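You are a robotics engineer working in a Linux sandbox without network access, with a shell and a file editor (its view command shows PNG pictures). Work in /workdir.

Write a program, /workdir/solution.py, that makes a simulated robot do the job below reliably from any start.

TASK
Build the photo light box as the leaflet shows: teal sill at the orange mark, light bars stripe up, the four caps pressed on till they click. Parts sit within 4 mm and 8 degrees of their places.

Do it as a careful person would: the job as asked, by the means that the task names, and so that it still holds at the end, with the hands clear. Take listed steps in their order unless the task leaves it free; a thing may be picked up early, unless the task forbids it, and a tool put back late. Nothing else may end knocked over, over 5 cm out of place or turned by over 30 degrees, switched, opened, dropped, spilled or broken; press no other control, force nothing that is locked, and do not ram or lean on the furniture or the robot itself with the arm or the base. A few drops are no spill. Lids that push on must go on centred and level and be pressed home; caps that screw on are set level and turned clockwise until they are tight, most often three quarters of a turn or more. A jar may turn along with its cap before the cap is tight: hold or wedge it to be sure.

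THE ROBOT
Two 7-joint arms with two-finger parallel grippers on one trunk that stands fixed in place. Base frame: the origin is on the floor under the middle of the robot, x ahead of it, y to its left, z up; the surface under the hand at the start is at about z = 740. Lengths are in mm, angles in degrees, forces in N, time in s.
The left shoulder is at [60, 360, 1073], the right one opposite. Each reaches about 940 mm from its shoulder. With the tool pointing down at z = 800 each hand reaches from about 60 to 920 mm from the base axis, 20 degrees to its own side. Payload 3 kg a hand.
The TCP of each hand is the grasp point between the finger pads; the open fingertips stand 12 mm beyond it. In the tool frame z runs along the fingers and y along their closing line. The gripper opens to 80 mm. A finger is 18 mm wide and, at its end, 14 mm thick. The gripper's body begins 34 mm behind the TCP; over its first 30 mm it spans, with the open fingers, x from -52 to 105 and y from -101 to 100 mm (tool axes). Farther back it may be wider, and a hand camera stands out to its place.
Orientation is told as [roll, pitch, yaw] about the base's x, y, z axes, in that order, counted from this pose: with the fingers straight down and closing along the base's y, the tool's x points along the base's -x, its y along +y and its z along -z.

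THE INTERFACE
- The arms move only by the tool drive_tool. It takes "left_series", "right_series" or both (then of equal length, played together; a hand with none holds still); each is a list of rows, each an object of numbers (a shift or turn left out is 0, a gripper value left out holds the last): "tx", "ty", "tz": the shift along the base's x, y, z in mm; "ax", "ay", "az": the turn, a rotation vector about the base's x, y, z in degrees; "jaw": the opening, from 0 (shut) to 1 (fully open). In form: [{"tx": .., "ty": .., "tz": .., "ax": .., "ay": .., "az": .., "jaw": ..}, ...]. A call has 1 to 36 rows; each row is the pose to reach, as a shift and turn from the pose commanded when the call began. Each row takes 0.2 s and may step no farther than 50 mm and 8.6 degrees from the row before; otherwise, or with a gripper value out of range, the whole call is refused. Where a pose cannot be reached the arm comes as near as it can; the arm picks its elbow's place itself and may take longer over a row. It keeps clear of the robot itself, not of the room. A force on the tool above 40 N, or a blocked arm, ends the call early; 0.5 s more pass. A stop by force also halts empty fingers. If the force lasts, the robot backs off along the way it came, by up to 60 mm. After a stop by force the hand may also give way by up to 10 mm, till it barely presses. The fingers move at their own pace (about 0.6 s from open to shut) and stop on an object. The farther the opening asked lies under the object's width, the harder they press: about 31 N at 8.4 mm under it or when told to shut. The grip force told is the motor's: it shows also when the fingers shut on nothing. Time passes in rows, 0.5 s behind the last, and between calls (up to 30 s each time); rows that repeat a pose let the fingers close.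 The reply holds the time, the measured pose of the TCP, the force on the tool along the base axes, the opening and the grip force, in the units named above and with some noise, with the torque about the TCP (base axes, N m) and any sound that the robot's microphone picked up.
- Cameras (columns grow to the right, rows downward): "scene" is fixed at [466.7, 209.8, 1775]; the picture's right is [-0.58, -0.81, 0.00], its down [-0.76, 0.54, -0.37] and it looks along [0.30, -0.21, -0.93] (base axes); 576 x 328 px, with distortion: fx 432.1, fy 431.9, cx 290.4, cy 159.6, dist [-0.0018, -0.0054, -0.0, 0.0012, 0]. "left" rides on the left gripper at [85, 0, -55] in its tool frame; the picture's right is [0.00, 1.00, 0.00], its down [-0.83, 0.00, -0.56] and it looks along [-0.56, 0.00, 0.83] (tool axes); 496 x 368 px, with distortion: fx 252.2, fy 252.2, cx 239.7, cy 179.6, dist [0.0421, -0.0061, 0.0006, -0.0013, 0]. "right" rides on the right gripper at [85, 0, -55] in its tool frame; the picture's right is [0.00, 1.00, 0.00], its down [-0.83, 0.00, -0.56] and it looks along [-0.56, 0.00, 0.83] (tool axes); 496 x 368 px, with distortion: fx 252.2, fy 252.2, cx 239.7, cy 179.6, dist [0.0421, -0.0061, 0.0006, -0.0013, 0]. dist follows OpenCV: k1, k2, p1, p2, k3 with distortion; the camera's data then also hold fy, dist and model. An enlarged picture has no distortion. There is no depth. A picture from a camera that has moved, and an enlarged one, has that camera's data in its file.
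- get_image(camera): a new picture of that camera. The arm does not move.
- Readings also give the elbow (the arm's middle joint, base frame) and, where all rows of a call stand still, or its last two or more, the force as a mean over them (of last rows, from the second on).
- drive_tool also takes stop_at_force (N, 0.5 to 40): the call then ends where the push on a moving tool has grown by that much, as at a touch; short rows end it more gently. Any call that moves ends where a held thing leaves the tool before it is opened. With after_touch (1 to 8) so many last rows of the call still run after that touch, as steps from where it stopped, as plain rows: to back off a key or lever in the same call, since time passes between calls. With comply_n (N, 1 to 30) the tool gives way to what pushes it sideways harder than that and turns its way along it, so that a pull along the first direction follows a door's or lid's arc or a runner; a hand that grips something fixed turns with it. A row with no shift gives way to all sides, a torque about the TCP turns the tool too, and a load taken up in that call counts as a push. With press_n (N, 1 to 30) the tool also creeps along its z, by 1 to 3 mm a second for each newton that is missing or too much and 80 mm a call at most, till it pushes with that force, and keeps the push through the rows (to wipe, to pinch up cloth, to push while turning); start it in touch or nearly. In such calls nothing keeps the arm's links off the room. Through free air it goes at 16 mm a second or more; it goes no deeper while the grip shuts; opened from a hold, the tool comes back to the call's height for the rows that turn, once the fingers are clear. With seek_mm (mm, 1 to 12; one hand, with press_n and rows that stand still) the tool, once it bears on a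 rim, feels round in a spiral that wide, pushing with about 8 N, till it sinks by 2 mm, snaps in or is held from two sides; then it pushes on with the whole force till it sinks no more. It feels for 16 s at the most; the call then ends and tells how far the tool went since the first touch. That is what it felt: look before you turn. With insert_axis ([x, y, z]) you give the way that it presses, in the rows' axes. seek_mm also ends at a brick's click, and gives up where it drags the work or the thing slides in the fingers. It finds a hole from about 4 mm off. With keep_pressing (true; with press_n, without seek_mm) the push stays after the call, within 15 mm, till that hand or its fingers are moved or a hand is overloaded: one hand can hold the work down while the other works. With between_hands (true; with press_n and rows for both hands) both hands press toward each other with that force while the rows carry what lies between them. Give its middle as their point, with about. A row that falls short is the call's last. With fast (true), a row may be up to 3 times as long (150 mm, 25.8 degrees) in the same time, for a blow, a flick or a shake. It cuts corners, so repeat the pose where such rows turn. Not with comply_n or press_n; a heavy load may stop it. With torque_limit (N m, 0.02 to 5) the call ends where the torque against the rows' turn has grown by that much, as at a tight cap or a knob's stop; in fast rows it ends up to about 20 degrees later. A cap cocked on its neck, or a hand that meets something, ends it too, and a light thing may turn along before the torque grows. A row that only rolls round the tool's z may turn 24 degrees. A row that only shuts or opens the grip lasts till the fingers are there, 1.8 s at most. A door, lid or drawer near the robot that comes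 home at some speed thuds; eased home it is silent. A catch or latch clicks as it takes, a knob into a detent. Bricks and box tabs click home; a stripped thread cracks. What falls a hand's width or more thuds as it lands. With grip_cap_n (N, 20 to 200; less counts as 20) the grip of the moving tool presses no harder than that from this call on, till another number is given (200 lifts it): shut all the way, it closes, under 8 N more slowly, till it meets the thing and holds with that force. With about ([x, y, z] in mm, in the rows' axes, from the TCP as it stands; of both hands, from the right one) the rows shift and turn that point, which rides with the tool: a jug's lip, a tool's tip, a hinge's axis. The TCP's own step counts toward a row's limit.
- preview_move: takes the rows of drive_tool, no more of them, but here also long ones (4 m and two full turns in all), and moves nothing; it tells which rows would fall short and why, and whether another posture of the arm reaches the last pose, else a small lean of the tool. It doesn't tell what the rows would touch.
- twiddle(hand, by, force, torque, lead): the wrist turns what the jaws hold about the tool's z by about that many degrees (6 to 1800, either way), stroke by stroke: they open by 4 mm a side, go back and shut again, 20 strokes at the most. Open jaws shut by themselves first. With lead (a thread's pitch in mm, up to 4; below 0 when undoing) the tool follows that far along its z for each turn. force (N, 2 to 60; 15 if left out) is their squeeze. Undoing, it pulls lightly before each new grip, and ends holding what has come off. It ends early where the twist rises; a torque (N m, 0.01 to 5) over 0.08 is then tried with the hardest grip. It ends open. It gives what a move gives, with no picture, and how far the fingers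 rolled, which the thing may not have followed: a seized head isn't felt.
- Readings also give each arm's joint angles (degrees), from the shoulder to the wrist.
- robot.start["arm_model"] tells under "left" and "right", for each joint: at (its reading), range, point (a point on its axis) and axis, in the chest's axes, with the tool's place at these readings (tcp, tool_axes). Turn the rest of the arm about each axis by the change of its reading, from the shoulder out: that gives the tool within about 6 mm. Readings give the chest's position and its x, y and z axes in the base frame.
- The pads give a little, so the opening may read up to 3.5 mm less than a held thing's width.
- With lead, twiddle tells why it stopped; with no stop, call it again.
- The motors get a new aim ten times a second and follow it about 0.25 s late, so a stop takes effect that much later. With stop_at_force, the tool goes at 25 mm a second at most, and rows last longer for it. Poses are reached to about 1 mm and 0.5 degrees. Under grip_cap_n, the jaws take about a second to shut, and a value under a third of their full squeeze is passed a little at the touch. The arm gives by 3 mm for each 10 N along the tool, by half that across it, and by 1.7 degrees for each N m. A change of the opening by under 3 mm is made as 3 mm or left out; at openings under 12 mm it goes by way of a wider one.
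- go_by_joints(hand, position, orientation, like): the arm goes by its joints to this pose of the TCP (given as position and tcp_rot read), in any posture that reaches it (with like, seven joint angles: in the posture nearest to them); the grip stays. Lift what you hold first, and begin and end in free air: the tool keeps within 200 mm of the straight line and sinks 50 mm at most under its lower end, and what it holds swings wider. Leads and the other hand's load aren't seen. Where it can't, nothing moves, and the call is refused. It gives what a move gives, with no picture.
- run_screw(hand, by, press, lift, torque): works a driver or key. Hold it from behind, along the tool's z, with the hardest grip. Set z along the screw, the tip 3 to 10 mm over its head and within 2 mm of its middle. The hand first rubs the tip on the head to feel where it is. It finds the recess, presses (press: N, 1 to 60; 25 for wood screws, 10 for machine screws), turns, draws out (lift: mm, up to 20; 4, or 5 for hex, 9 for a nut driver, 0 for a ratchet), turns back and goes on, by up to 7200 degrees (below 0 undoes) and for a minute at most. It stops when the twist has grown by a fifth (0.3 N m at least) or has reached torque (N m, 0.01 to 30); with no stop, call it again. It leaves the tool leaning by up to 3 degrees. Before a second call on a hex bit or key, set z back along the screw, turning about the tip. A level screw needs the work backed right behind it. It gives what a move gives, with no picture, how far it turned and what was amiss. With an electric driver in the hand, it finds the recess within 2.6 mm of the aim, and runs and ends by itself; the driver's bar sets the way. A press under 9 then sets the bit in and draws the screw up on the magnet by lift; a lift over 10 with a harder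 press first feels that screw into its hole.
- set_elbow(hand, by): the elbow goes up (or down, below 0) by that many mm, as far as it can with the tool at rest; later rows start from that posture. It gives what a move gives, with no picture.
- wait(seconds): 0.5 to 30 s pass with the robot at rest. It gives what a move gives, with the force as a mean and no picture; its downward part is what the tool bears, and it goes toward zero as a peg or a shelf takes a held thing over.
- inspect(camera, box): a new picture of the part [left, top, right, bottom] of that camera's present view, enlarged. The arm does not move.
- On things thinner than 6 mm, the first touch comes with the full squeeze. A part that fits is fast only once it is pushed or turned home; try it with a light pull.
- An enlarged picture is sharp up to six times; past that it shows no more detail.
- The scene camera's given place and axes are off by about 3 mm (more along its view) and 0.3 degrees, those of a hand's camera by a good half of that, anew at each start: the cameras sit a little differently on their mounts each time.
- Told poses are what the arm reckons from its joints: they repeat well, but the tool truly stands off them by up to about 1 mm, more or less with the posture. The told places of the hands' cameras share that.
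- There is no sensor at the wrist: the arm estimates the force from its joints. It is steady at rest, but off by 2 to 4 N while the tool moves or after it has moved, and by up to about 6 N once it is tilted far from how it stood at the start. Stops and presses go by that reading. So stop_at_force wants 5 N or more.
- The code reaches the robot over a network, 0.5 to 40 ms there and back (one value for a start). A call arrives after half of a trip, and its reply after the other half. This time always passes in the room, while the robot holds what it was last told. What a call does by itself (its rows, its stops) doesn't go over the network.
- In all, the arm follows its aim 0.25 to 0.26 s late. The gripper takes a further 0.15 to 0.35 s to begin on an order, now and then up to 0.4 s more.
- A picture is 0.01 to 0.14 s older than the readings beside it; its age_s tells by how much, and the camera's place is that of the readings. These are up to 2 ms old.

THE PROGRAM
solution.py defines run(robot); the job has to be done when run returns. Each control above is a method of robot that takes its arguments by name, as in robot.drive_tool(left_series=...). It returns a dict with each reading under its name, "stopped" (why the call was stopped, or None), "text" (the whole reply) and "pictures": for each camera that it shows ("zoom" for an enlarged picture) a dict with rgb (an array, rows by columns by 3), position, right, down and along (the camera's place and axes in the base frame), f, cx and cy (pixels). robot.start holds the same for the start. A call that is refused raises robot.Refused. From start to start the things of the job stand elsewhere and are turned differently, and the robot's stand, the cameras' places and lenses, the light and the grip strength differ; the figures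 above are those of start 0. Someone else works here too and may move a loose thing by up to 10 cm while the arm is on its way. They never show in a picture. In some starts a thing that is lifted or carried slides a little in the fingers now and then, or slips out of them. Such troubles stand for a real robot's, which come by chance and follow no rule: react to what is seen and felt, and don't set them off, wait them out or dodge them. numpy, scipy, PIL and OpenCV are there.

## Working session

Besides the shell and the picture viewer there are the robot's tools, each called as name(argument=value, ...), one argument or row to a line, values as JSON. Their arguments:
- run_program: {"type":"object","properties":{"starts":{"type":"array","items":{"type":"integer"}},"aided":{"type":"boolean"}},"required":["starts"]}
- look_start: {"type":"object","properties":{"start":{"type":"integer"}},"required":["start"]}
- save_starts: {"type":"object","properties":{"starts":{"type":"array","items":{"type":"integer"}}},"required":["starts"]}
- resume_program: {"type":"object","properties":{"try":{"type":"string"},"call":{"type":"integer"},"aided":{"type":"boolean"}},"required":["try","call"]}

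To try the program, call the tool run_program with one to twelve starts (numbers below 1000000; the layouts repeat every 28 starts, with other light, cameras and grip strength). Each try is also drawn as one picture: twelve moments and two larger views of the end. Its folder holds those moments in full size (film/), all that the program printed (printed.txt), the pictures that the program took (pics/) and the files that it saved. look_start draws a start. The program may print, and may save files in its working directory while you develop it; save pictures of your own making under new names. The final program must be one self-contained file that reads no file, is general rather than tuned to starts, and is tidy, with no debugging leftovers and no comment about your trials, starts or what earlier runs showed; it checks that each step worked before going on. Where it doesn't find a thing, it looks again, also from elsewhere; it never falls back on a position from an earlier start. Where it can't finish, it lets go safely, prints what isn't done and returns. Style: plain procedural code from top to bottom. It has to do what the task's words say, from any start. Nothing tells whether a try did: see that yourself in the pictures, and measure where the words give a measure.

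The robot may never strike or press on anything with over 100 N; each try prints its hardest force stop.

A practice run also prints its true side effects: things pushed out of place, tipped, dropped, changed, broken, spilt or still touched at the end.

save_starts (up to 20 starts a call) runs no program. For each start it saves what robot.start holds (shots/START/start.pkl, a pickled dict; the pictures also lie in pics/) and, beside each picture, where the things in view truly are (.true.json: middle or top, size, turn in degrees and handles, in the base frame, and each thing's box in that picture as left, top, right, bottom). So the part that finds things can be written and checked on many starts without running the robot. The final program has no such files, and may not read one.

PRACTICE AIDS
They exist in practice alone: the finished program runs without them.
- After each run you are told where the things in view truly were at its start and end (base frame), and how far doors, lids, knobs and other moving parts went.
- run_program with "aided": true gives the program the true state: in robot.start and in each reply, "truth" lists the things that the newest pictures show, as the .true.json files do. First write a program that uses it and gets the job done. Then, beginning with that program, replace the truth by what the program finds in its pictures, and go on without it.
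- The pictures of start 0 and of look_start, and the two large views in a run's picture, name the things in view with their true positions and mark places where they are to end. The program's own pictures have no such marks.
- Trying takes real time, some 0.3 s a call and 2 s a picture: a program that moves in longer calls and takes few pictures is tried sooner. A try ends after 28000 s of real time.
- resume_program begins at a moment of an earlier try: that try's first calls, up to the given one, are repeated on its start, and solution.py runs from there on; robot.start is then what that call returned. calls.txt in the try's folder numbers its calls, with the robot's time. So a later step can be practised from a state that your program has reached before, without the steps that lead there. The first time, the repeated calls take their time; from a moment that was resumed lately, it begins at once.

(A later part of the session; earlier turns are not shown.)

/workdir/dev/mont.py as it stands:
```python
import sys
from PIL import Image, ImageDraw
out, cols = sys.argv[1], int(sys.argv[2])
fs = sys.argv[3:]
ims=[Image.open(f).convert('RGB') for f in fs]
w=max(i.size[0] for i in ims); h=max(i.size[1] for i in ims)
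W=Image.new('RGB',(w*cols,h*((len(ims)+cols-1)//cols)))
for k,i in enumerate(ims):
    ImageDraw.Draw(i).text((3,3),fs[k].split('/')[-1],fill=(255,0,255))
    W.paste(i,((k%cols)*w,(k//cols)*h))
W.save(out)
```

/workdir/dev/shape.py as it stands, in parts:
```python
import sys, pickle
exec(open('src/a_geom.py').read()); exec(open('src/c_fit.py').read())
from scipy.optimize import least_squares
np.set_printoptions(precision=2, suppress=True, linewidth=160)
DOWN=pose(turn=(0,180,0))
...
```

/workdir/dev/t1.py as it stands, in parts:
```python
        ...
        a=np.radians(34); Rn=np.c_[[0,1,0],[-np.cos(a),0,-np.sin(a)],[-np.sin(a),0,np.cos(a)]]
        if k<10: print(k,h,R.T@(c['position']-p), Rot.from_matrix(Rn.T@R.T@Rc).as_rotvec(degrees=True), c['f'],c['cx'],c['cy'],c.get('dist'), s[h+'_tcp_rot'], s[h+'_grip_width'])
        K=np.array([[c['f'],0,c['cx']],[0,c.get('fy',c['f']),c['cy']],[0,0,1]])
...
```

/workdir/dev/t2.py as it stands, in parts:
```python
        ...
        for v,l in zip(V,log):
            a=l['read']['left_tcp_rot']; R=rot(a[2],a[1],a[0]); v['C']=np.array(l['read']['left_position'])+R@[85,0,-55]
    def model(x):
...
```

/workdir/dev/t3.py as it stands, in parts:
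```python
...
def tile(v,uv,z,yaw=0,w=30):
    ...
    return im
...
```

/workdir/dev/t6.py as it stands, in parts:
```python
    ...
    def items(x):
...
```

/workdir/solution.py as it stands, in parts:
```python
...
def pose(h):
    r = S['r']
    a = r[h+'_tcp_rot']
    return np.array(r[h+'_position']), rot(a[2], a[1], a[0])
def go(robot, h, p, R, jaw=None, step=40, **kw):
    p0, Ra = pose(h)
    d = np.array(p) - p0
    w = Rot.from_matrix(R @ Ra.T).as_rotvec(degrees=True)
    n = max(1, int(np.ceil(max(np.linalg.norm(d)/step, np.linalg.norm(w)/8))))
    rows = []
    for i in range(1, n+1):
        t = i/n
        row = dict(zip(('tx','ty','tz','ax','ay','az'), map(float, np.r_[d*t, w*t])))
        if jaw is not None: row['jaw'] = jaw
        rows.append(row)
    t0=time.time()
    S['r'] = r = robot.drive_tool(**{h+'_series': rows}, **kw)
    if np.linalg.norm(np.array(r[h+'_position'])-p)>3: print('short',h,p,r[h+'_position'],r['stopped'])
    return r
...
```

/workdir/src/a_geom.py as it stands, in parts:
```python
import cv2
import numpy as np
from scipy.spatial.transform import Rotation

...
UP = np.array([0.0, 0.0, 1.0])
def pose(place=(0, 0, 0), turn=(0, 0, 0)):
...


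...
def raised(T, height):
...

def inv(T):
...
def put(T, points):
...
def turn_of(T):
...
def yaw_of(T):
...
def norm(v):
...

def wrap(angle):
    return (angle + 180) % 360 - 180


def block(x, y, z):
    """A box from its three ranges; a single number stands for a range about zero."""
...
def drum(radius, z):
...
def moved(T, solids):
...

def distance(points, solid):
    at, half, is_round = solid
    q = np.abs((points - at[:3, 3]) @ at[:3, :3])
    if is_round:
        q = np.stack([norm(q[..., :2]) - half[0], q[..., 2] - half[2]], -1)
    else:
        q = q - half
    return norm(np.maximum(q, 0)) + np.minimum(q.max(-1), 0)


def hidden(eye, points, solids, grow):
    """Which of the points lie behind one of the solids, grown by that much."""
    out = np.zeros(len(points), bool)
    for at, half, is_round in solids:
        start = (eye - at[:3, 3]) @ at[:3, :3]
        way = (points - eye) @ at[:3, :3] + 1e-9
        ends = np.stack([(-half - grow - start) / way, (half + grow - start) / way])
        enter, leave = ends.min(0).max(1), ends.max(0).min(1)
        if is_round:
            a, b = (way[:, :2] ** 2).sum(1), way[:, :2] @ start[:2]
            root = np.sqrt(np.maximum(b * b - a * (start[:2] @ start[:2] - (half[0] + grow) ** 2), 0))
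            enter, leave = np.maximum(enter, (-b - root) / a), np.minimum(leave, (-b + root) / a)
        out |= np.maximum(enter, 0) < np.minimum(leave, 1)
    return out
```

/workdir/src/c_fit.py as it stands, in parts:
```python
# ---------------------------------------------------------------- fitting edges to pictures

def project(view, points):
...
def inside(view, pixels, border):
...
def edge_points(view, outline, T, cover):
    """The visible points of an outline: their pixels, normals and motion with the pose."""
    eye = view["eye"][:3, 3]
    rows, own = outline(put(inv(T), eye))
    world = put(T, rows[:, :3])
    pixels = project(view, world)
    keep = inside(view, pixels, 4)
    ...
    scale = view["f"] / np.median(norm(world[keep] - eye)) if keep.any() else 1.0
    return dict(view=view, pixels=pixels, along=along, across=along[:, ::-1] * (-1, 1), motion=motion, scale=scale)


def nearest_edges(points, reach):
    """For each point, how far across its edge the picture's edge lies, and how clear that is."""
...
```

View /workdir/m.png

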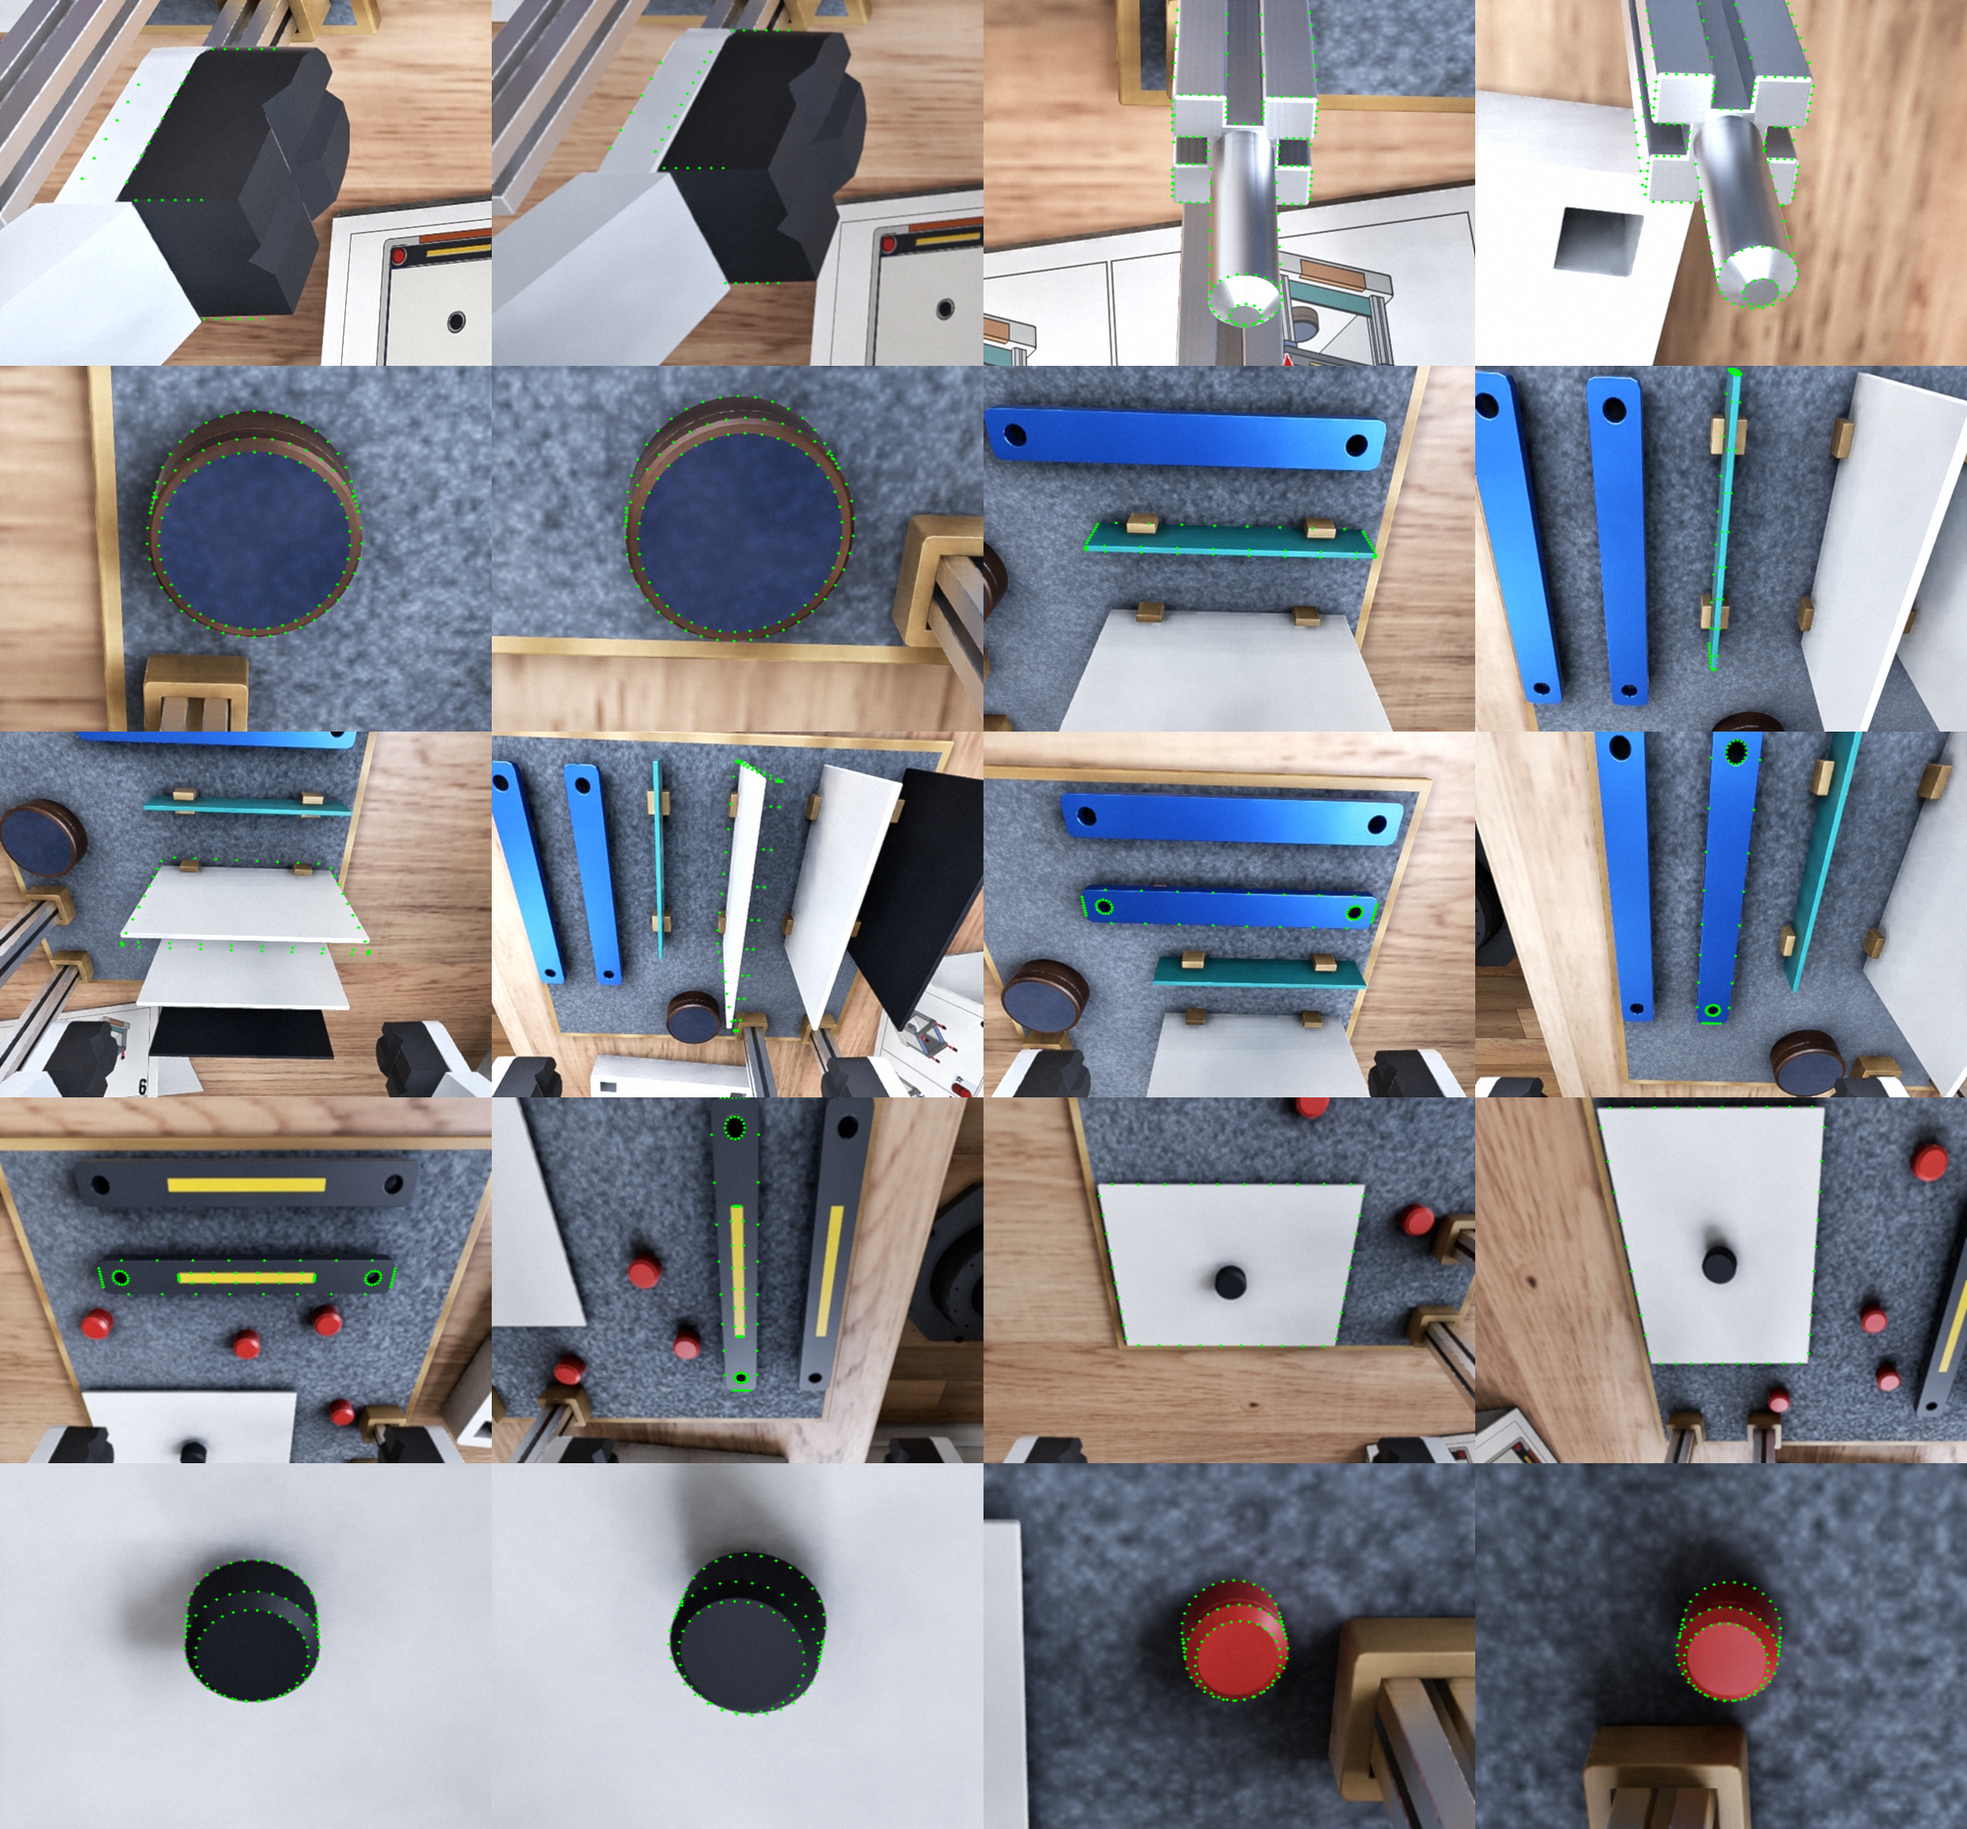

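```bash
cd /workdir; python3 - <<'EOF'
s=open('src/a_geom.py').read()
i=s.index('def distance(points, solid)'); j=s.index('def hidden(')
s=s[:i]+'''def gaps(poses, halves, solids):
    """For each set of boxes (poses: sets x boxes x 4 x 4), its least gap to the solids, up to 30 mm."""
    least = np.full(len(poses), 30.0)
    if not solids:
        return least
    others, sizes = np.array([s[0] for s in solids]), np.array([s[1] for s in solids])
    extent = np.einsum("pbij,bj->pbi", np.abs(poses[..., :3, :3]), halves)[:, :, None]
    extent = extent + np.einsum("sij,sj->si", np.abs(others[:, :3, :3]), sizes)
    apart = poses[:, :, None, :3, 3] - others[:, :3, 3]
    p, b, s = np.nonzero((np.abs(apart) - extent).max(-1) < 30)
    mine, theirs = poses[p, b, :3, :3].transpose(0, 2, 1), others[s, :3, :3].transpose(0, 2, 1)
    axes = np.concatenate([mine, theirs, np.cross(mine[:, :, None], theirs[:, None]).reshape(-1, 9, 3)], 1)
    axes = axes / np.maximum(norm(axes), 1e-3)[..., None]
    gap = np.abs(axes @ apart[p, b, s][..., None]) - np.abs(axes @ mine.transpose(0, 2, 1)) @ halves[b][..., None]
    gap -= np.abs(axes @ theirs.transpose(0, 2, 1)) @ sizes[s][..., None]
    np.minimum.at(least, p, gap[..., 0].max(1, initial=-99))
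    return least


'''+s[j:]
s=s.replace('''def wrap(angle)''','''def unit(v):
    return v / np.maximum(norm(v), 1e-9)[..., None]


def dot(a, b):
    return (a * b).sum(-1, keepdims=True)


def wrap(angle)''')
s=s.replace("import cv2\n","from types import SimpleNamespace\n\nimport cv2\n").replace("from scipy.spatial","from scipy.optimize import least_squares\nfrom scipy.spatial")
open('src/a_geom.py','w').write(s)
EOF
cat > src/b_parts.py <<'EOF'
# ---------------------------------------------------------------- the kit
# Each part has its origin in the middle of its underside, z up and x along its length. An outline gives,
# for an eye in that frame, rows of (edge point, edge direction) and the solids that may hide them.

TABLE = 740.0
FELT = TABLE + 8
DECK = 32.0             # the top of the base
PITCH = 75.0            # from the middle of the base to a socket, along each side
SHOULDER = 131.5        # the length of a post without its pin
POST_LENGTH = 159.0
SOCKET_DEPTH = 25.0
POST_TOP = DECK - SOCKET_DEPTH + SHOULDER
SIGNS = (-1, 1)


def line(a, b, count):
    a, b = np.array(a, float), np.array(b, float)
    return np.c_[a + (b - a) * (np.arange(count)[:, None] + 0.5) / count, np.tile(unit(b - a), (count, 1))]


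def rectangle(x, y, z, counts, trim, middle=(0, 0)):
    rows = np.vstack([line((trim - x, s * y, z), (x - trim, s * y, z), counts[0]) for s in SIGNS]
                     + [line((s * x, trim - y, z), (s * x, y - trim, z), counts[1]) for s in SIGNS])
    return rows + np.r_[middle, 0, 0, 0, 0]


def ring(radius, z, count, x=0.0):
    t = np.arange(count) * 2 * np.pi / count
    return np.c_[x + radius * np.cos(t), radius * np.sin(t), np.full(count, z), -np.sin(t), np.cos(t), 0 * t]


def flanks(radius, z, count, eye):
    """The two lines along which the eye sees an upright cylinder end."""
    angles = np.arctan2(eye[1], eye[0]) + np.arccos(radius / max(norm(eye[:2]), radius)) * np.array(SIGNS)
    return np.vstack([line((x, y, z[0]), (x, y, z[1]), count)
                      for x, y in zip(radius * np.cos(angles), radius * np.sin(angles))])


def all_round(rows):
    return np.vstack([np.c_[put(T, rows[:, :3]), put(T, rows[:, 3:])]
                      for T in (flat((0, 0, 0), yaw) for yaw in (0, 90, 180, 270))])


def fixed(rows, solids=()):
    return lambda eye: (np.vstack(rows), solids)


BASE_EDGES = [all_round(rectangle(9.15, 9.15, DECK, (8, 8), 1.2, (PITCH, PITCH))),
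              rectangle(95, 95, DECK, (36, 36), 9), line((-87.1, -48, DECK), (-87.1, 48, DECK), 20),
              *(line((-93.5, s * 49.75, DECK), (-88, s * 49.75, DECK), 3) for s in SIGNS)]
POST_EDGES = all_round(np.vstack(
    [line((9, 9, 3), (9, 9, SHOULDER - 2), 30), line((4.5, -1.8, SHOULDER), (4.5, 1.8, SHOULDER), 3)]
    + [rows for s in SIGNS for rows in (line((9, s * 2.3, 3), (9, s * 2.3, SHOULDER - 2), 16),
                                        line((9, s * 2.8, SHOULDER), (9, s * 8.5, SHOULDER), 5),
                                        line((5, s * 2.3, SHOULDER), (8.5, s * 2.3, SHOULDER), 3),
                                        line((9, s * 2.8, 0), (9, s * 8.5, 0), 6))]))
POST_BODY = [block((i * 2.3, i * 9), (j * 2.3, j * 9), (0, SHOULDER)) for i in SIGNS for j in SIGNS] + [
    block(4.5, 4.5, (0, SHOULDER)), drum(4, (SHOULDER, POST_LENGTH - 2.3))]


def post_outline(eye):
    return np.vstack([POST_EDGES, ring(1.75, POST_LENGTH, 8), ring(4, POST_LENGTH - 2.3, 20),
                      flanks(4, (SHOULDER + 2, POST_LENGTH - 3), 9, eye)]), POST_BODY


def round_outline(radius, top_radius, foot, rim, top):
    return lambda eye: (np.vstack([ring(top_radius, top, 36), ring(radius, rim, 36), ring(radius, foot, 36),
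                                   flanks(radius, (foot + 1, rim - 1), 6, eye)]), [drum(radius, (foot, rim))])


def slab_outline(height):
    return fixed([rectangle(69.45, 1.5, z, (24, 4), 0.4) for z in (0, height)]
                 + [line((i * 69.45, j * 1.5, 1), (i * 69.45, j * 1.5, height - 1), 14) for i in SIGNS for j in SIGNS],
                 [block(69.45, 1.5, (0, height))])


def beam_outline(height, *more):
    return fixed([rectangle(87, 11, height, (36, 8), 4), ring(4.65, height, 20, PITCH),
                  ring(4.65, height, 20, -PITCH), *more])


def roof_outline(eye):
    rows, knob = round_outline(11, 9.1, 14, 23.7, 26)(eye)
    return np.vstack([rectangle(84, 62, 8, (30, 24), 2), rows[36:]]), knob


def kind(outline, solids, width, grip_height, turns, rest, tips):
    """width and grip_height: where the pads take it; turns: how many turns about z look alike;
    rest: its height on the tray; tips: its points that have to meet something."""
    return SimpleNamespace(outline=outline, solids=solids, width=width, grip_height=grip_height, turns=turns,
                           rest=rest, tips=np.array(tips, float))


MIDDLE, ENDS, HOLES = [(0, 0, 0)], [(-69.5, 0, 0), (69.5, 0, 0)], [(-PITCH, 0, 0), (PITCH, 0, 0)]
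KINDS = dict(
    base=kind(fixed(BASE_EDGES), [block(95, 95, (0, DECK)), drum(5, (DECK, 44))], 10, 42, 1, TABLE, MIDDLE),
    plinth=kind(round_outline(27, 24, 0, 20.8, 22), [drum(27, (0, 22))], 54, 15, 24, FELT, MIDDLE),
    post=kind(post_outline, [block(9, 9, (0, SHOULDER)), drum(4, (SHOULDER, POST_LENGTH))], 18, 125, 4, FELT, MIDDLE),
    backdrop=kind(slab_outline(105), [block(69.5, 1.5, (0, 105))], 3, 95, 2, FELT, ENDS),
    diffuser=kind(slab_outline(105), [block(69.5, 1.5, (0, 105))], 3, 95, 2, FELT, ENDS),
    sill=kind(slab_outline(28), [block(69.5, 1.5, (0, 28))], 3, 19, 2, FELT, ENDS),
    rail=kind(beam_outline(8), [block(87, 11, (0, 8))], 22, 4, 2, FELT + 8, HOLES),
    bar=kind(beam_outline(10, rectangle(40.3, 3.3, 10, (16, 4), 0.7)), [block(87, 11, (0, 10))], 22, 5, 2,
             FELT + 8, HOLES),
    cap=kind(round_outline(9, 7.4, 0, 12, 14), [drum(9, (0, 14))], 18, 10, 24, FELT, MIDDLE),
    roof=kind(roof_outline, [block(84, 62, (5, 8)), drum(11, (8, 26))], 22, 20, 2, FELT,
              [(-84, 0, 0), (84, 0, 0)]))
SLABS = ("backdrop", "diffuser", "sill")
BEAMS = ("rail", "bar")

# The two trays, each named for the parts in its first two rests. x runs from the first rest to the back.
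TRAYS = dict(
    rail=dict(x=(-22, 290), y=(-170, 110),
              holds=[("rail", 0, 0), ("rail", 52, 0), ("sill", 100.4, 21), ("diffuser", 150.4, 21),
                     ("diffuser", 205.4, 21), ("backdrop", 260.4, 21), ("post", 190, -146), ("post", 260, -146)]),
    bar=dict(x=(-20, 285), y=(-140, 140), holds=[("bar", 0, 0), ("bar", 52, 0), ("post", 190, 112), ("post", 260, 112)]))


def holder_solids(name):
    if name == "post":
        return [block(15, 15, (0, 17))]
    if name in SLABS:
        return [block((s * 38, s * 53), 8, (0, 11)) for s in SIGNS]
    return [block((s * 38, s * 54), 10, (0, 8)) for s in SIGNS]


def on_base(x, y, z, yaw=0.0):
    return flat((x, y, z), yaw)


# The leaflet's steps: each kind of part and its places. The base's x runs from the orange mark to the back.
CORNERS = [(i * PITCH, j * PITCH) for i in SIGNS for j in SIGNS]
STEPS = [("plinth", [flat((0, 0, DECK))]),
         ("post", [flat((x, y, DECK - SOCKET_DEPTH)) for x, y in CORNERS]),
         ("backdrop", [flat((PITCH, 0, DECK), 90)]),
         ("diffuser", [flat((0, s * PITCH, DECK)) for s in SIGNS]),
         ("sill", [flat((-PITCH, 0, DECK), 90)]),
         ("rail", [flat((0, s * PITCH, POST_TOP)) for s in SIGNS]),
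         ("bar", [flat((s * PITCH, 0, POST_TOP + 8), 90) for s in SIGNS]),
         ("cap", [flat((x, y, POST_TOP + 18)) for x, y in CORNERS]),
         ("roof", [flat((0, 0, POST_TOP + 3), 90)])]


EOF
python3 - <<'EOF'
s=open('/workdir/src/b_parts.py').read()
s=s.replace('''def on_base(x, y, z, yaw=0.0):
    return flat((x, y, z), yaw)


''','')
open('/workdir/src/b_parts.py','w').write(s)
EOF
cat > src/d_arm.py <<'EOF'
# ---------------------------------------------------------------- the arms

HANDS = ("left", "right")
SIDE = dict(left=1, right=-1)
DOWN = pose(turn=(0, 180, 0))           # the tool pointing down, its camera on the -x side
PAD = 3.2                               # the middle of the pads lies so far beyond the TCP
STRETCH_LIMIT = 712.0                   # from shoulder to wrist
TWIST_LIMIT = 158.0                     # the last joint, from the middle of its range
PALM = [block(23, 103, (-34, -60)), block(32, 103, (-60, -104)), block((-53, -30), 16, (-44, -84)),
        (pose((94, 0, -67), (0, -34, 0)), np.array([13.0, 14, 13]), False),
        (pose((56, 0, -84), (0, -22, 0)), np.array([32.0, 7, 6]), False),
        block(45, 45, (-104, -255)), block(28, 92, (-104, -160))]

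S = SimpleNamespace()                   # what is known of the robot and the things in this run


class Trouble(Exception):
    """A step did not work out."""


def act(name, **arguments):
    reply = getattr(S.robot, name)(**arguments)
    if "left_position" in reply:
        S.now = reply
    return reply


def tool(hand):
    T = pose(S.now[hand + "_position"])
    T[:3, :3] = Rotation.from_euler("xyz", S.now[hand + "_tcp_rot"], degrees=True).as_matrix()
    return T @ DOWN


def opening(hand):
    return S.now[hand + "_grip_width"]


def finger_solids(width):
    return [solid for s in SIGNS for solid in (
        block(9.5, (s * (width / 2 - 1), s * (width / 2 + 14.5)), (-6, 12)),
        block(11, (s * (width / 2 + 5), s * (width / 2 + 21)), (-6, -16)),
        block(11, (s * (width / 2 + 8), s * (width / 2 + 27)), (-16, -34)))]


def posture(hand, tools):
    """For tool poses, with the elbow up: the arm's stretch, the last joint's twist, the wrist and the forearm."""
    z = tools[:, :3, 2]
    hub = tools[:, :3, 3] - 207 * z - S.shoulder[hand]
    forearm = unit(hub)
    for _ in range(3):
        outward = unit(forearm - dot(forearm, z) * z)
        wrist = hub - 88 * outward
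        span, way = norm(wrist), unit(wrist)
        dip = np.arccos(np.clip((393 ** 2 + span ** 2 - 327 ** 2) / (786 * span), -1, 1))[:, None] + 0.21
        forearm = np.cos(dip) * way + np.sin(dip) * unit(way[:, 2:] * way - UP)
    x = tools[:, :3, 0]
    twist = np.degrees(np.arctan2(dot(np.cross(outward, x), z), -dot(outward, x)))[:, 0]
    return span, wrap(twist + 45 * SIDE[hand]), wrist + S.shoulder[hand], way


def arm_boxes(hand, tools, solids):
    """The boxes of the solids that ride on the tool, and of the wrist and forearm, at these tool poses."""
    _, _, wrist, way = posture(hand, tools)
    link = np.tile(np.eye(4), (len(tools), 1, 1))
    along = unit(way - 0.2 * UP)
    across = unit(np.cross(UP, along))
    link[:, :3] = np.stack([along, across, np.cross(along, across), wrist - 90 * along], -1)
    poses = np.concatenate([tools[:, None] @ np.array([s[0] for s in solids]), link[:, None]], 1)
    return poses, np.array([s[1] for s in solids] + [(155, 75, 58)])


def part_solids(leave_out=()):
    return [solid for part in S.parts if not any(part is other for other in leave_out) and part is not S.held
            for solid in moved(part.at, KINDS[part.kind].solids)]


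def carried():
    return moved(S.held.in_hand, KINDS[S.held.kind].solids) if S.held else []


def clearance(hand, tools, width, load=(), leave_out=()):
    """How far the arm and its load stay from everything else at each of these tool poses."""
    other = HANDS[hand == "left"]
    poses, halves = arm_boxes(other, tool(other)[None], PALM)
    room = S.furniture + part_solids(leave_out)
    if other == S.busy:
        poses, halves = arm_boxes(other, parking(other)[None], PALM)
    room = room + [(at, half + 15, False) for at, half in zip(poses[0], halves)]
    return gaps(*arm_boxes(hand, np.array(tools), PALM + finger_solids(width) + list(load)), room)


def in_reach(hand, tools, spare=0.0):
    span, twist, _, _ = posture(hand, np.array(tools))
    return (span < STRETCH_LIMIT - spare) & (np.abs(twist) < TWIST_LIMIT - spare)


def drawn_in(hand, T):
    """The pose, shifted toward the shoulder as far as it takes to be well in reach."""
    inward = pose(4 * unit((S.shoulder[hand] - T[:3, 3]) * (1, 1, 0)))
    while posture(hand, T[None])[0][0] > STRETCH_LIMIT - 8:
        T = inward @ T
    return T


def coordinates(hand, T):
    """Place, tilt and yaw of a tool pose; the yaw is counted the way that the wrist can turn."""
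    axis = np.cross(-UP, T[:3, 2])
    tilt = unit(axis) * np.degrees(np.arctan2(norm(axis), -T[2, 2]))
    _, twist, _, way = posture(hand, T[None])
    about = np.degrees(np.arctan2(way[0, 1], way[0, 0])) + twist[0] - 45 * SIDE[hand]
    return np.r_[T[:3, 3], tilt[:2], about + wrap(yaw_of(pose(turn=-tilt) @ T @ DOWN) - about)]


def between(hand, start, end, step, eased=True):
    """Tool poses from start to end, at most step mm apart."""
    a, b = coordinates(hand, start), coordinates(hand, end)
    rows = max(norm(b[:3] - a[:3]) / step, (norm(b[3:5] - a[3:5]) + abs(b[5] - a[5])) / min(8, step), 0.5)
    count = int(np.ceil(rows * 1.3 if eased else rows))
    t = np.arange(1, count + 1) / count
    t = t - 0.045 * np.sin(2 * np.pi * t) if eased else t
    return [pose(c[:3], (c[3], c[4], 0)) @ flat((0, 0, 0), c[5]) @ DOWN for c in a + t[:, None] * (b - a)]


def drive(hand, poses, **options):
    """Takes the tool through the poses; tells why it stopped early, if it did."""
    start = tool(hand)
    for first in range(0, len(poses), 36):
        rows = [dict(zip(("tx", "ty", "tz", "ax", "ay", "az"),
                         map(float, np.r_[T[:3, 3] - start[:3, 3], turn_of(T @ inv(start))])))
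                for T in poses[first:first + 36]]
        reply = act("drive_tool", **{hand + "_series": rows}, **options)
        S.heard += reply["text"]
        if reply["stopped"]:
            return reply["stopped"]
        start = poses[first:first + 36][-1]
    return None


def shift(hand, by, step, **options):
    start = tool(hand)
    return drive(hand, between(hand, start, pose(by) @ start, step, eased=False), **options)


def rest():
    act("wait", seconds=0.5)


def set_opening(hand, width):
    act("drive_tool", **{hand + "_series": [dict(jaw=float(np.clip(width / 80, 0, 1)))] * 2})


def holding(hand):
    return abs(opening(hand) - KINDS[S.held.kind].width + 1) < (2.6 if S.held.kind in SLABS else 5)


def follow(hand, stops, step):
    """Moves through free air by way of these poses."""
    poses = [tool(hand)]
    for stop in stops:
        poses += between(hand, poses[-1], stop, step) + [stop]
    stopped = drive(hand, poses[1:])
    if stopped:
        raise Trouble(f"the {hand} arm was stopped: {stopped}")
    if norm(tool(hand)[:3, 3] - stops[-1][:3, 3]) > 12 or norm(turn_of(inv(stops[-1]) @ tool(hand))) > 4:
        raise Trouble(f"the {hand} arm fell short")


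def route(hand, goal):
    """The poses by way of which the hand gets to the goal with room to spare."""
    start, width, load = tool(hand), opening(hand), carried()
    ends = clearance(hand, [start, goal], width, load)
    options = [[goal]]
    for height in np.arange(max(start[2, 3], goal[2, 3]), 1200, 30):
        over = [drawn_in(hand, raised(T, height - T[2, 3])) for T in (start, goal)]
        middle = drawn_in(hand, between(hand, *over, 1e4, eased=False)[0] if height else goal)
        options.append([over[0], over[1], goal])
    best, least = None, -np.inf
    for stops in options:
        poses = [start]
        for stop in stops:
            poses += between(hand, poses[-1], stop, 12, eased=False)
        poses = np.array(poses)
        wanted = np.full(len(poses), 22.0)
        for end, gap in zip((start, goal), ends):
            aside = norm(poses[:, :2, 3] - end[:2, 3]) + 2 * norm(poses[:, :3, 0] - end[:3, 0]) * 50
            wanted = np.minimum(wanted, gap - 1.5 + 0.25 * aside)
        spare = (clearance(hand, poses, width, load) - wanted).min()
        spare = min(spare, STRETCH_LIMIT + 4 - posture(hand, poses[1:])[0].max())
        if spare > least:
            best, least = stops, spare
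        if spare >= 0:
            break
    if least < -12:
        raise Trouble(f"the {hand} hand has no free way")
    return best


def parking(hand):
    return flat(S.shoulder[hand] + (340, 110 * SIDE[hand], 20), 15 * SIDE[hand]) @ DOWN


def park():
    if S.busy:
        follow(S.busy, route(S.busy, parking(S.busy)), 42)
        S.busy = None


def travel(hand, goal):
    if S.busy != hand:
        park()
    S.busy = hand
    follow(hand, route(hand, goal), 30 if S.held else 42)


def align(hand, goal, points, tolerance):
    """Creeps up on a tool pose till these points of the tool are level with their places to the tolerance."""
    for attempt in range(10):
        now = tool(hand)
        error = put(goal, points) - put(now, points)
        turn = turn_of(goal @ inv(now))
        if norm(error[:, :2]).max() < tolerance * (1 + attempt / 8) and abs(error[:, 2].mean()) < 1 and norm(turn) < 0.7:
            return
        middle = put(now, points).mean(0)
        turn = turn * (1 if norm(turn) > 0.45 else UP * (len(points) > 1))
        step = pose(middle + error.mean(0), turn) @ pose(-middle) @ now
        if drive(hand, between(hand, now, step, 10, eased=False) + [step]):
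            raise Trouble(f"the {hand} arm was stopped while lining up")


EOF
sed -i '/middle = drawn_in(hand, between/d' src/d_arm.py
cat > src/e_look.py <<'EOF'
# ---------------------------------------------------------------- looking

MOUNT = pose((85, 0, -55), (0, -33.82, 0)) @ flat((0, 0, 0), 90)       # a hand's camera in the tool frame
FINGER_EDGES = np.vstack([rows for s in SIGNS for rows in (
    line((9, s * 10.1, -4.5), (9, s * 10.1, 7.5), 12), line((9, s * 3, 9.5), (9, s * 9.5, 9.5), 6),
    line((-9, s * 3, -5.6), (-9, s * 9, -5.6), 6), line((9, s * 3, -5.6), (9, s * 9, -5.6), 6))])
ON_TABLE = np.array([1.0, 1, 0, 0, 0, 1])


def as_view(picture, hand=None):
    eye = pose(picture["position"])
    eye[:3, :3] = Rotation.from_matrix(np.c_[picture["right"], picture["down"], picture["along"]]).as_matrix()
    view = dict(image=picture["rgb"].astype(np.float32), eye=eye, f=picture["f"], cx=picture["cx"],
                cy=picture["cy"], dist=picture.get("dist"))
    if hand:
        view["tool"] = eye @ inv(MOUNT)
        view["tool"][:3, 3] = S.now[hand + "_position"]
        view["eye"] = view["tool"] @ S.mount[hand]
    return view


def foreseen(hand, T):
    """The view that the hand's camera has at that tool pose."""
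    return dict(S.lens[hand], eye=T @ S.mount[hand])


def picture(hand, points=None, margin=0.0):
    """A new picture, enlarged as far as these points and a margin about them allow."""
    view = foreseen(hand, tool(hand))
    size = np.array(view["image"].shape[1::-1])
    low, high = np.zeros(2), size * 1.0
    if points is not None:
        pixels = project(view, points)
        border = margin * view["f"] / norm(points - view["eye"][:3, 3])[:, None]
        low, high = np.clip((pixels - border).min(0), 0, size), np.clip((pixels + border).max(0), 0, size)
    half = size / 2 * np.clip(((high - low) / size).max(), 1 / 6, 1)
    if half[0] > 0.45 * size[0]:
        return as_view(act("get_image", camera=hand)["pictures"][hand], hand)
    middle = np.clip((low + high) / 2, half, size - half)
    box = [int(v) for v in np.r_[middle - half, middle + half].round()]
    return as_view(act("inspect", camera=hand, box=box)["pictures"]["zoom"], hand)


def cover(hand, T, leave_out=(), with_load=True):
    """All that may hide something from the hand's camera at that tool pose."""
    load = carried() if with_load else []
    return S.holders + part_solids(leave_out) + moved(T, finger_solids(opening(hand)) + load)


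def corners(solids):
    signs = np.array([(i, j, k) for i in SIGNS for j in SIGNS for k in SIGNS])
    return np.vstack([put(at, signs * half) for at, half, _ in solids])


def viewpoint(hand, near, points, leave_out=(), least_gap=10):
    """A tool pose near the given one and turned alike, from which most of the points are to be seen."""
    shifts = np.array([(x, y, z) for x in (0, -30, 30, -60, 60, -100, 100) for y in (0, -30, 30, -60, 60, -100, 100)
                       for z in (0, 25, 50, 90)], float)
    shifts = shifts[np.argsort(norm(shifts), kind="stable")]
    poses = np.array([pose(s) @ near for s in shifts])
    usable = in_reach(hand, poses, 2) & (clearance(hand, poses, opening(hand), carried()) > least_gap)
    best, most = None, -np.inf
    for T, length in zip(poses[usable], norm(shifts[usable])):
        if 1 - length / 400 < most:
            break
        view = foreseen(hand, T)
        seen = inside(view, project(view, points), 18)
        seen[seen] = ~hidden(view["eye"][:3, 3], points[seen], cover(hand, T, leave_out), 1.5)
        if seen.mean() - length / 400 > most:
            best, most = T, seen.mean() - length / 400
    if best is None:
        raise Trouble(f"the {hand} hand has no place to look from")
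    return best


def overlook(point, turn=0.0, hand=None):
    """A picture of the table about a point, from well above it."""
    hand = hand or min(HANDS, key=lambda h: norm(point - S.shoulder[h]))
    away = (point - S.shoulder[hand]) * (1, 1, 0)
    facing = flat(point * (1, 1, 0), np.degrees(np.arctan2(away[1], away[0])) - turn * SIDE[hand])
    travel(hand, drawn_in(hand, facing @ pose((-110, 0, TABLE + 340)) @ DOWN))
    if opening(hand) < 75:
        set_opening(hand, 80)
    rest()
    return hand, picture(hand)


# ---------------------------------------------------------------- finding the things

def colour_mask(view, name):
    image = cv2.GaussianBlur(view["image"], (0, 0), 0.7)
    bright = image[image.min(2) >= np.percentile(image.min(2), 97)].mean(0)
    hue, strength, light = cv2.split(cv2.cvtColor(image * (bright.mean() / bright).astype(np.float32) / 255,
                                                  cv2.COLOR_RGB2HSV))
    light = light / (bright.mean() / 255)
    return dict(base=(hue > 12) & (hue < 36) & (strength > 0.64) & (light > 0.45),
                rail=(hue > 188) & (hue < 232) & (strength > 0.36) & (light > 0.6 - 0.45 * (strength - 0.36)),
                bar=(hue > 43) & (hue < 70) & (strength > 0.42) & (light > 0.45),
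                sill=(hue > 160) & (hue < 192) & (strength > 0.45),
                cap=((hue < 9) | (hue > 340)) & (strength > 0.45) & (light > 0.2),
                plinth=(hue > 212) & (hue < 250) & (strength > 0.4) & (light < 0.65),
                roof=(strength < 0.14) & (light > 0.66))[name].astype(np.uint8)


def on_plane(view, pixels, z):
    lens = np.array([[view["f"], 0, view["cx"]], [0, view["f"], view["cy"]], [0, 0, 1]])
    dist = None if view["dist"] is None else np.array(view["dist"], float)
    rays = cv2.undistortPoints(np.array(pixels, float).reshape(-1, 1, 2), lens, dist)[:, 0]
    rays = np.c_[rays, np.ones(len(rays))] @ view["eye"][:3, :3].T
    return view["eye"][:3, 3] + rays * ((z - view["eye"][2, 3]) / np.minimum(rays[:, 2:], -1e-3))


# The patch of colour that gives a part away: its height on the part and the ranges of its length and width.
PATCHES = dict(base=(DECK, (85, 120), (3, 45)), rail=(8, (150, 195), (14, 42)), bar=(10, (66, 95), (2, 14)),
               sill=(20, (115, 170), (1, 50)), cap=(9, (12, 36), (9, 27)), plinth=(22, (36, 68), (32, 60)),
               roof=(8, (150, 190), (108, 145)))


def patches(view, name):
    """Rough poses for the parts of a kind, from the patches of their colour."""
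    height, lengths, widths = PATCHES[name]
    found = []
    for contour in cv2.findContours(colour_mask(view, name), cv2.RETR_LIST, cv2.CHAIN_APPROX_NONE)[0]:
        if len(contour) >= 10:
            points = on_plane(view, contour, KINDS[name].rest + height)[:, :2]
            middle, (length, width), yaw = cv2.minAreaRect(points.astype(np.float32))
            if width > length:
                length, width, yaw = width, length, yaw + 90
            if lengths[0] < length < lengths[1] and widths[0] < width < widths[1]:
                at = flat((*middle, KINDS[name].rest), yaw)
                if name == "base":
                    found += [at @ flat((0, s * (87 + width / 2), 0), s * 90) for s in SIGNS]
                else:
                    found.append(at)
    return found


def sightings(hand, view, name):
    """The poses at which the picture shows parts of a kind, the clearest first."""
    found = []
    for guess in patches(view, name):
        close = picture(hand, corners(moved(guess, KINDS[name].solids)), 15)
        search = np.array([8, 8, 0, 0, 0, 4 * (KINDS[name].turns < 24)])
        at, support, _ = fit([close], KINDS[name].outline, guess, search + (0, 0, 2, 0, 0, 0),
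                             moved(view["tool"], finger_solids(opening(hand))), search)
        if support > 0.4 and all(norm(at[:2, 3] - other[:2, 3]) > 12 for _, other in found):
            found.append((support, at))
    return [at for _, at in sorted(found, key=lambda f: -f[0])]


def tray_outline(name):
    (x0, x1), (y0, y1) = TRAYS[name]["x"], TRAYS[name]["y"]
    return fixed([rectangle((x1 - x0) / 2 - 5, (y1 - y0) / 2 - 5, 0, (40, 40), 6, ((x0 + x1) / 2, (y0 + y1) / 2))])


def find_tray(hand, view, name):
    """A tray's pose, from the parts in its first rests and from its rim."""
    best, most = None, 0.3
    for at in sightings(hand, view, name):
        at = flat((*at[:2, 3], FELT), yaw_of(at) + 90)
        at = at if at[:2, 0] @ at[:2, 3] > 0 else at @ flat((0, 0, 0), 180)
        for _, x, y in TRAYS[name]["holds"][:2]:
            tray, support, _ = fit([view], tray_outline(name), at @ pose((-x, -y, 0)), 2 * ON_TABLE,
                                   moved(view["tool"], finger_solids(80)), 3 * ON_TABLE)
            if support > most:
                best, most = tray, support
    return best


def add_part(name, at):
    part = SimpleNamespace(kind=name, at=at, in_hand=None, place=None)
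    S.parts.append(part)
    return part


def add_tray(name, tray):
    """Enters a tray, its holders and the parts to be expected in them."""
    S.trays[name] = tray
    S.furniture += moved(tray, [block(TRAYS[name]["x"], TRAYS[name]["y"], (-8, 0.5))])
    for held, x, y in TRAYS[name]["holds"]:
        at = tray @ flat((x, y, 0), 90)
        S.holders += moved(at, holder_solids(held))
        S.furniture += moved(at, holder_solids(held))
        add_part(held, raised(at, KINDS[held].rest - FELT))


def loose(name):
    return [part for part in S.parts if part.kind == name and part.place is None]


def tray_middle(name):
    return put(S.trays[name], (np.mean(TRAYS[name]["x"]), np.mean(TRAYS[name]["y"]), 0))


def note_loose_parts(hand, view):
    for name, count in (("plinth", 1), ("cap", 4), ("roof", 1)):
        if sum(part.kind == name for part in S.parts) < count:
            for at in sightings(hand, view, name):
                known = [part for part in S.parts if part.kind == name]
                if len(known) < count and all(norm(part.at[:2, 3] - at[:2, 3]) > 14 for part in known):
                    add_part(name, at)


def survey():
    """Finds the base, the trays and the parts that lie loose."""
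    for bearing in (20, -20, 50, -50, 0, 35, -35, 70, -70):
        hand, view = overlook(put(flat((0, 0, TABLE), bearing), (760, 0, 0)))
        for name in TRAYS:
            tray = None if name in S.trays else find_tray(hand, view, name)
            if tray is not None:
                add_tray(name, tray)
        for at in sightings(hand, view, "base")[:1] if S.base is None else ():
            S.base = add_part("base", at)
        if S.base and len(S.trays) == 2:
            break
    else:
        raise Trouble("the base and the two trays were not all found")
    forward = unit(sum(tray[:3, 0] for tray in S.trays.values()))
    S.bench = flat((0, 0, TABLE), np.degrees(np.arctan2(forward[1], forward[0])))
    rims = put(inv(S.bench), corners([solid for name, tray in S.trays.items() for solid in moved(
        tray, [block(TRAYS[name]["x"], TRAYS[name]["y"], 0)])]))
    S.front = rims[:, 0].min()
    leaflet = S.bench @ pose((rims[:, 0].max() + 10, 0, 0), (0, 28, 0))
    S.furniture += moved(leaflet, [block((0, 100), 900, (0, 340))])
    for turn in (0, 90, 45):
        for name, wanted in (("rail", {"plinth": 1}), ("bar", {"cap": 4, "roof": 1})):
            if turn == 0 or any(len(loose(n)) < count for n, count in wanted.items()):
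                note_loose_parts(*overlook(tray_middle(name), turn))


def calibrate(hand):
    """Finds how the hand's camera sits, from its own fingers and from the base seen from three sides."""
    looks = []
    away = S.base.at[:3, 3] - S.shoulder[hand]
    for turn in (160, 80, 0):
        facing = flat(S.base.at[:3, 3], np.degrees(np.arctan2(away[1], away[0])) - turn * SIDE[hand])
        travel(hand, drawn_in(hand, facing @ pose((-35, 0, 255)) @ DOWN))
        set_opening(hand, 80)
        view = picture(hand, corners(moved(S.base.at, [block(95, 95, (DECK, DECK))])), 6)
        at, support, _ = fit([view], KINDS["base"].outline, S.base.at, (8, 8, 6, 0.5, 0.5, 3),
                             cover(hand, view["tool"], [S.base]), (10, 10, 5, 0, 0, 2))
        if support < 0.5 or any(norm(at[:2, 3] - T[:2, 3]) > 16 for _, _, T, _ in looks):
            raise Trouble("the base is not where it was")
        looks.append((view, KINDS["base"].outline, at, cover(hand, view["tool"], [S.base])))
    rows = FINGER_EDGES + np.sign(FINGER_EDGES) * (0, opening(hand) / 2, 0, 0, 0, 0)
    views = [picture(hand, put(tool(hand), rows[s * rows[:, 1] > 0, :3]), 8) for s in SIGNS]
    at, support, _ = fit(views, fixed([rows]), views[0]["tool"], (4, 4, 4, 0.4, 0.4, 0.4), (), (5, 5, 5, 0, 0, 0))
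    looks += [(view, fixed([rows]), at, ()) for view in views if support > 0.4]
    matches = []
    for index, (view, outline, at, hiding) in enumerate(looks):
        points = edge_points(view, outline, at, hiding)
        offset, clear = nearest_edges(points, 0.4)
        matches.append((view, points["rows"], points["pixels"] + offset[:, None] * points["across"], points["across"],
                        np.sqrt(clear) / max(points["scale"] / 4, 1), index < 3))

    def misfit(x):
        base = flat((*looks[2][2][:2, 3], TABLE), yaw_of(looks[2][2])) @ pose(x[6:9], x[9:12])
        errors = [x / np.r_[3, 3, 3, 0.3, 0.3, 0.3, 9, 9, 1.5, 0.2, 0.2, 3, np.full(9, 0.2)]]
        for index, (view, rows, pixels, across, weight, on_base) in enumerate(matches):
            at = pose(x[12 + 3 * index:15 + 3 * index]) @ base if on_base else view["tool"]
            seen = project(dict(view, eye=view["tool"] @ MOUNT @ pose(x[:3], x[3:6])), put(at, rows[:, :3]))
            error = dot(seen - pixels, across)[:, 0] * weight
            errors.append(error / np.sqrt(1 + np.abs(error)))
        return np.concatenate(errors), base

    x = least_squares(lambda x: misfit(x)[0], np.zeros(21)).x
    S.mount[hand] = MOUNT @ pose(x[:3], x[3:6])
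    base = misfit(x)[1]
    S.base.at = flat(base[:3, 3], yaw_of(base))
    return x, support


EOF
sed -i 's/return dict(view=view, pixels=pixels, along=along,/return dict(view=view, rows=rows, pixels=pixels, along=along,/' src/c_fit.py
cat > src/g_run.py <<'EOF'
def begin(robot):
    S.robot, S.now, S.heard = robot, robot.start, ""
    S.shoulder = {h: np.add(robot.start["chest position"], robot.start["arm_model"][h]["point"][0]) for h in HANDS}
    S.mount = {hand: MOUNT for hand in HANDS}
    S.lens = {hand: as_view(robot.start["pictures"][hand]) for hand in HANDS}
    S.parts, S.trays, S.holders = [], {}, []
    S.furniture = [block(2000, 2000, (TABLE - 100, TABLE))]
    S.base = S.held = S.busy = None
    for hand in HANDS:
        S.busy = hand
        park()


EOF
cat > dev/hooks.py <<'EOF'

# ======== dev hooks
import pickle, time, sys, os, traceback
np.set_printoptions(precision=2, suppress=True, linewidth=200)
DEV=SimpleNamespace(n=0, calls=0, fits=[], save=True)
_fit=fit
def fit(views, outline, guess, spread, cover=(), search=None):
    T,s,d=_fit(views,outline,guess,spread,cover,search)
    DEV.n+=1; c=inv(guess)@T
    who=sys._getframe(1).f_code.co_name
    print(f'  fit{DEV.n} {who} sup {s:.2f} at {T[:3,3]} d {c[:3,3]} {turn_of(c)} doubt {d}')
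    if DEV.save:
        ims=[]
        for v in views:
            im=np.clip(v['image'],0,255).astype(np.uint8).copy()
            p=edge_points(v,outline,T,cover)
            if len(p['pixels']):
                o,cl=nearest_edges(p,0.4); ok=cl*np.exp(-0.5*(o/(1.8*max(0.5,0.12*p['scale'])))**2)>0.4
                for u,k in zip(p['pixels'],ok): cv2.circle(im,(int(round(u[0]*16)),int(round(u[1]*16))),14,(0,255,0) if k else (255,0,255),-1,cv2.LINE_AA,4)
            ims.append(im)
        cv2.imwrite(f'fit{DEV.n:03d}.jpg',np.hstack(ims)[...,::-1])
        pickle.dump(dict(views=[dict({k:x for k,x in v.items() if isinstance(k,str)},image=v['image'].astype(np.uint8)) for v in views],guess=guess,spread=spread,cover=cover,search=search,who=who,kind=[k for k in KINDS if KINDS[k].outline is outline]),open(f'fit{DEV.n:03d}.pkl','wb')) if DEV.save==2 else None
    return T,s,d
_act=act
def act(name, **a):
    r=_act(name,**a); DEV.calls+=1
    if r.get('stopped'): print('  STOP',DEV.calls,r['stopped'])
    for l in r['text'].split('\n'):
        if any(w in l for w in('sound','click','thud','short','heard')): print('  TEXT',DEV.calls,l)
    return r
def checkpoint(tag):
    d={k:v for k,v in vars(S).items() if k not in('robot','now')}
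    d['lens']={h:dict(v,image=np.zeros(v['image'].shape,np.uint8)) for h,v in d['lens'].items()}
    pickle.dump(d,open(f'state_{DEV.calls}.pkl','wb')); print('== checkpoint',tag,'call',DEV.calls,'t',S.now['time'])
def restore(robot,path):
    vars(S).update(pickle.load(open(path,'rb'))); S.robot=robot; S.now=robot.start
    DEV.calls=int(path.split('_')[-1][:-4])
    if 'left_position' not in S.now: rest()
EOF
cat > dev/build.sh <<'EOF'
#!/bin/bash
cd /workdir; cat src/*.py > solution.py
for f in "$@"; do cat $f >> solution.py; done
python3 -c "import ast;ast.parse(open('solution.py').read())"
EOF
chmod +x dev/build.sh
cat > dev/x1.py <<'EOF'
def run(robot):
    DEV.save=2
    begin(robot); survey()
    for p in S.parts: print(p.kind,p.at[:3,3],round(yaw_of(p.at),1))
    for h in HANDS:
        if norm(S.base.at[:3,3]-S.shoulder[h])<950: print('CAL',h,*calibrate(h),S.base.at[:3,3])
    checkpoint('cal')
EOF
dev/build.sh dev/hooks.py dev/x1.py
```

```text
(no output)
```

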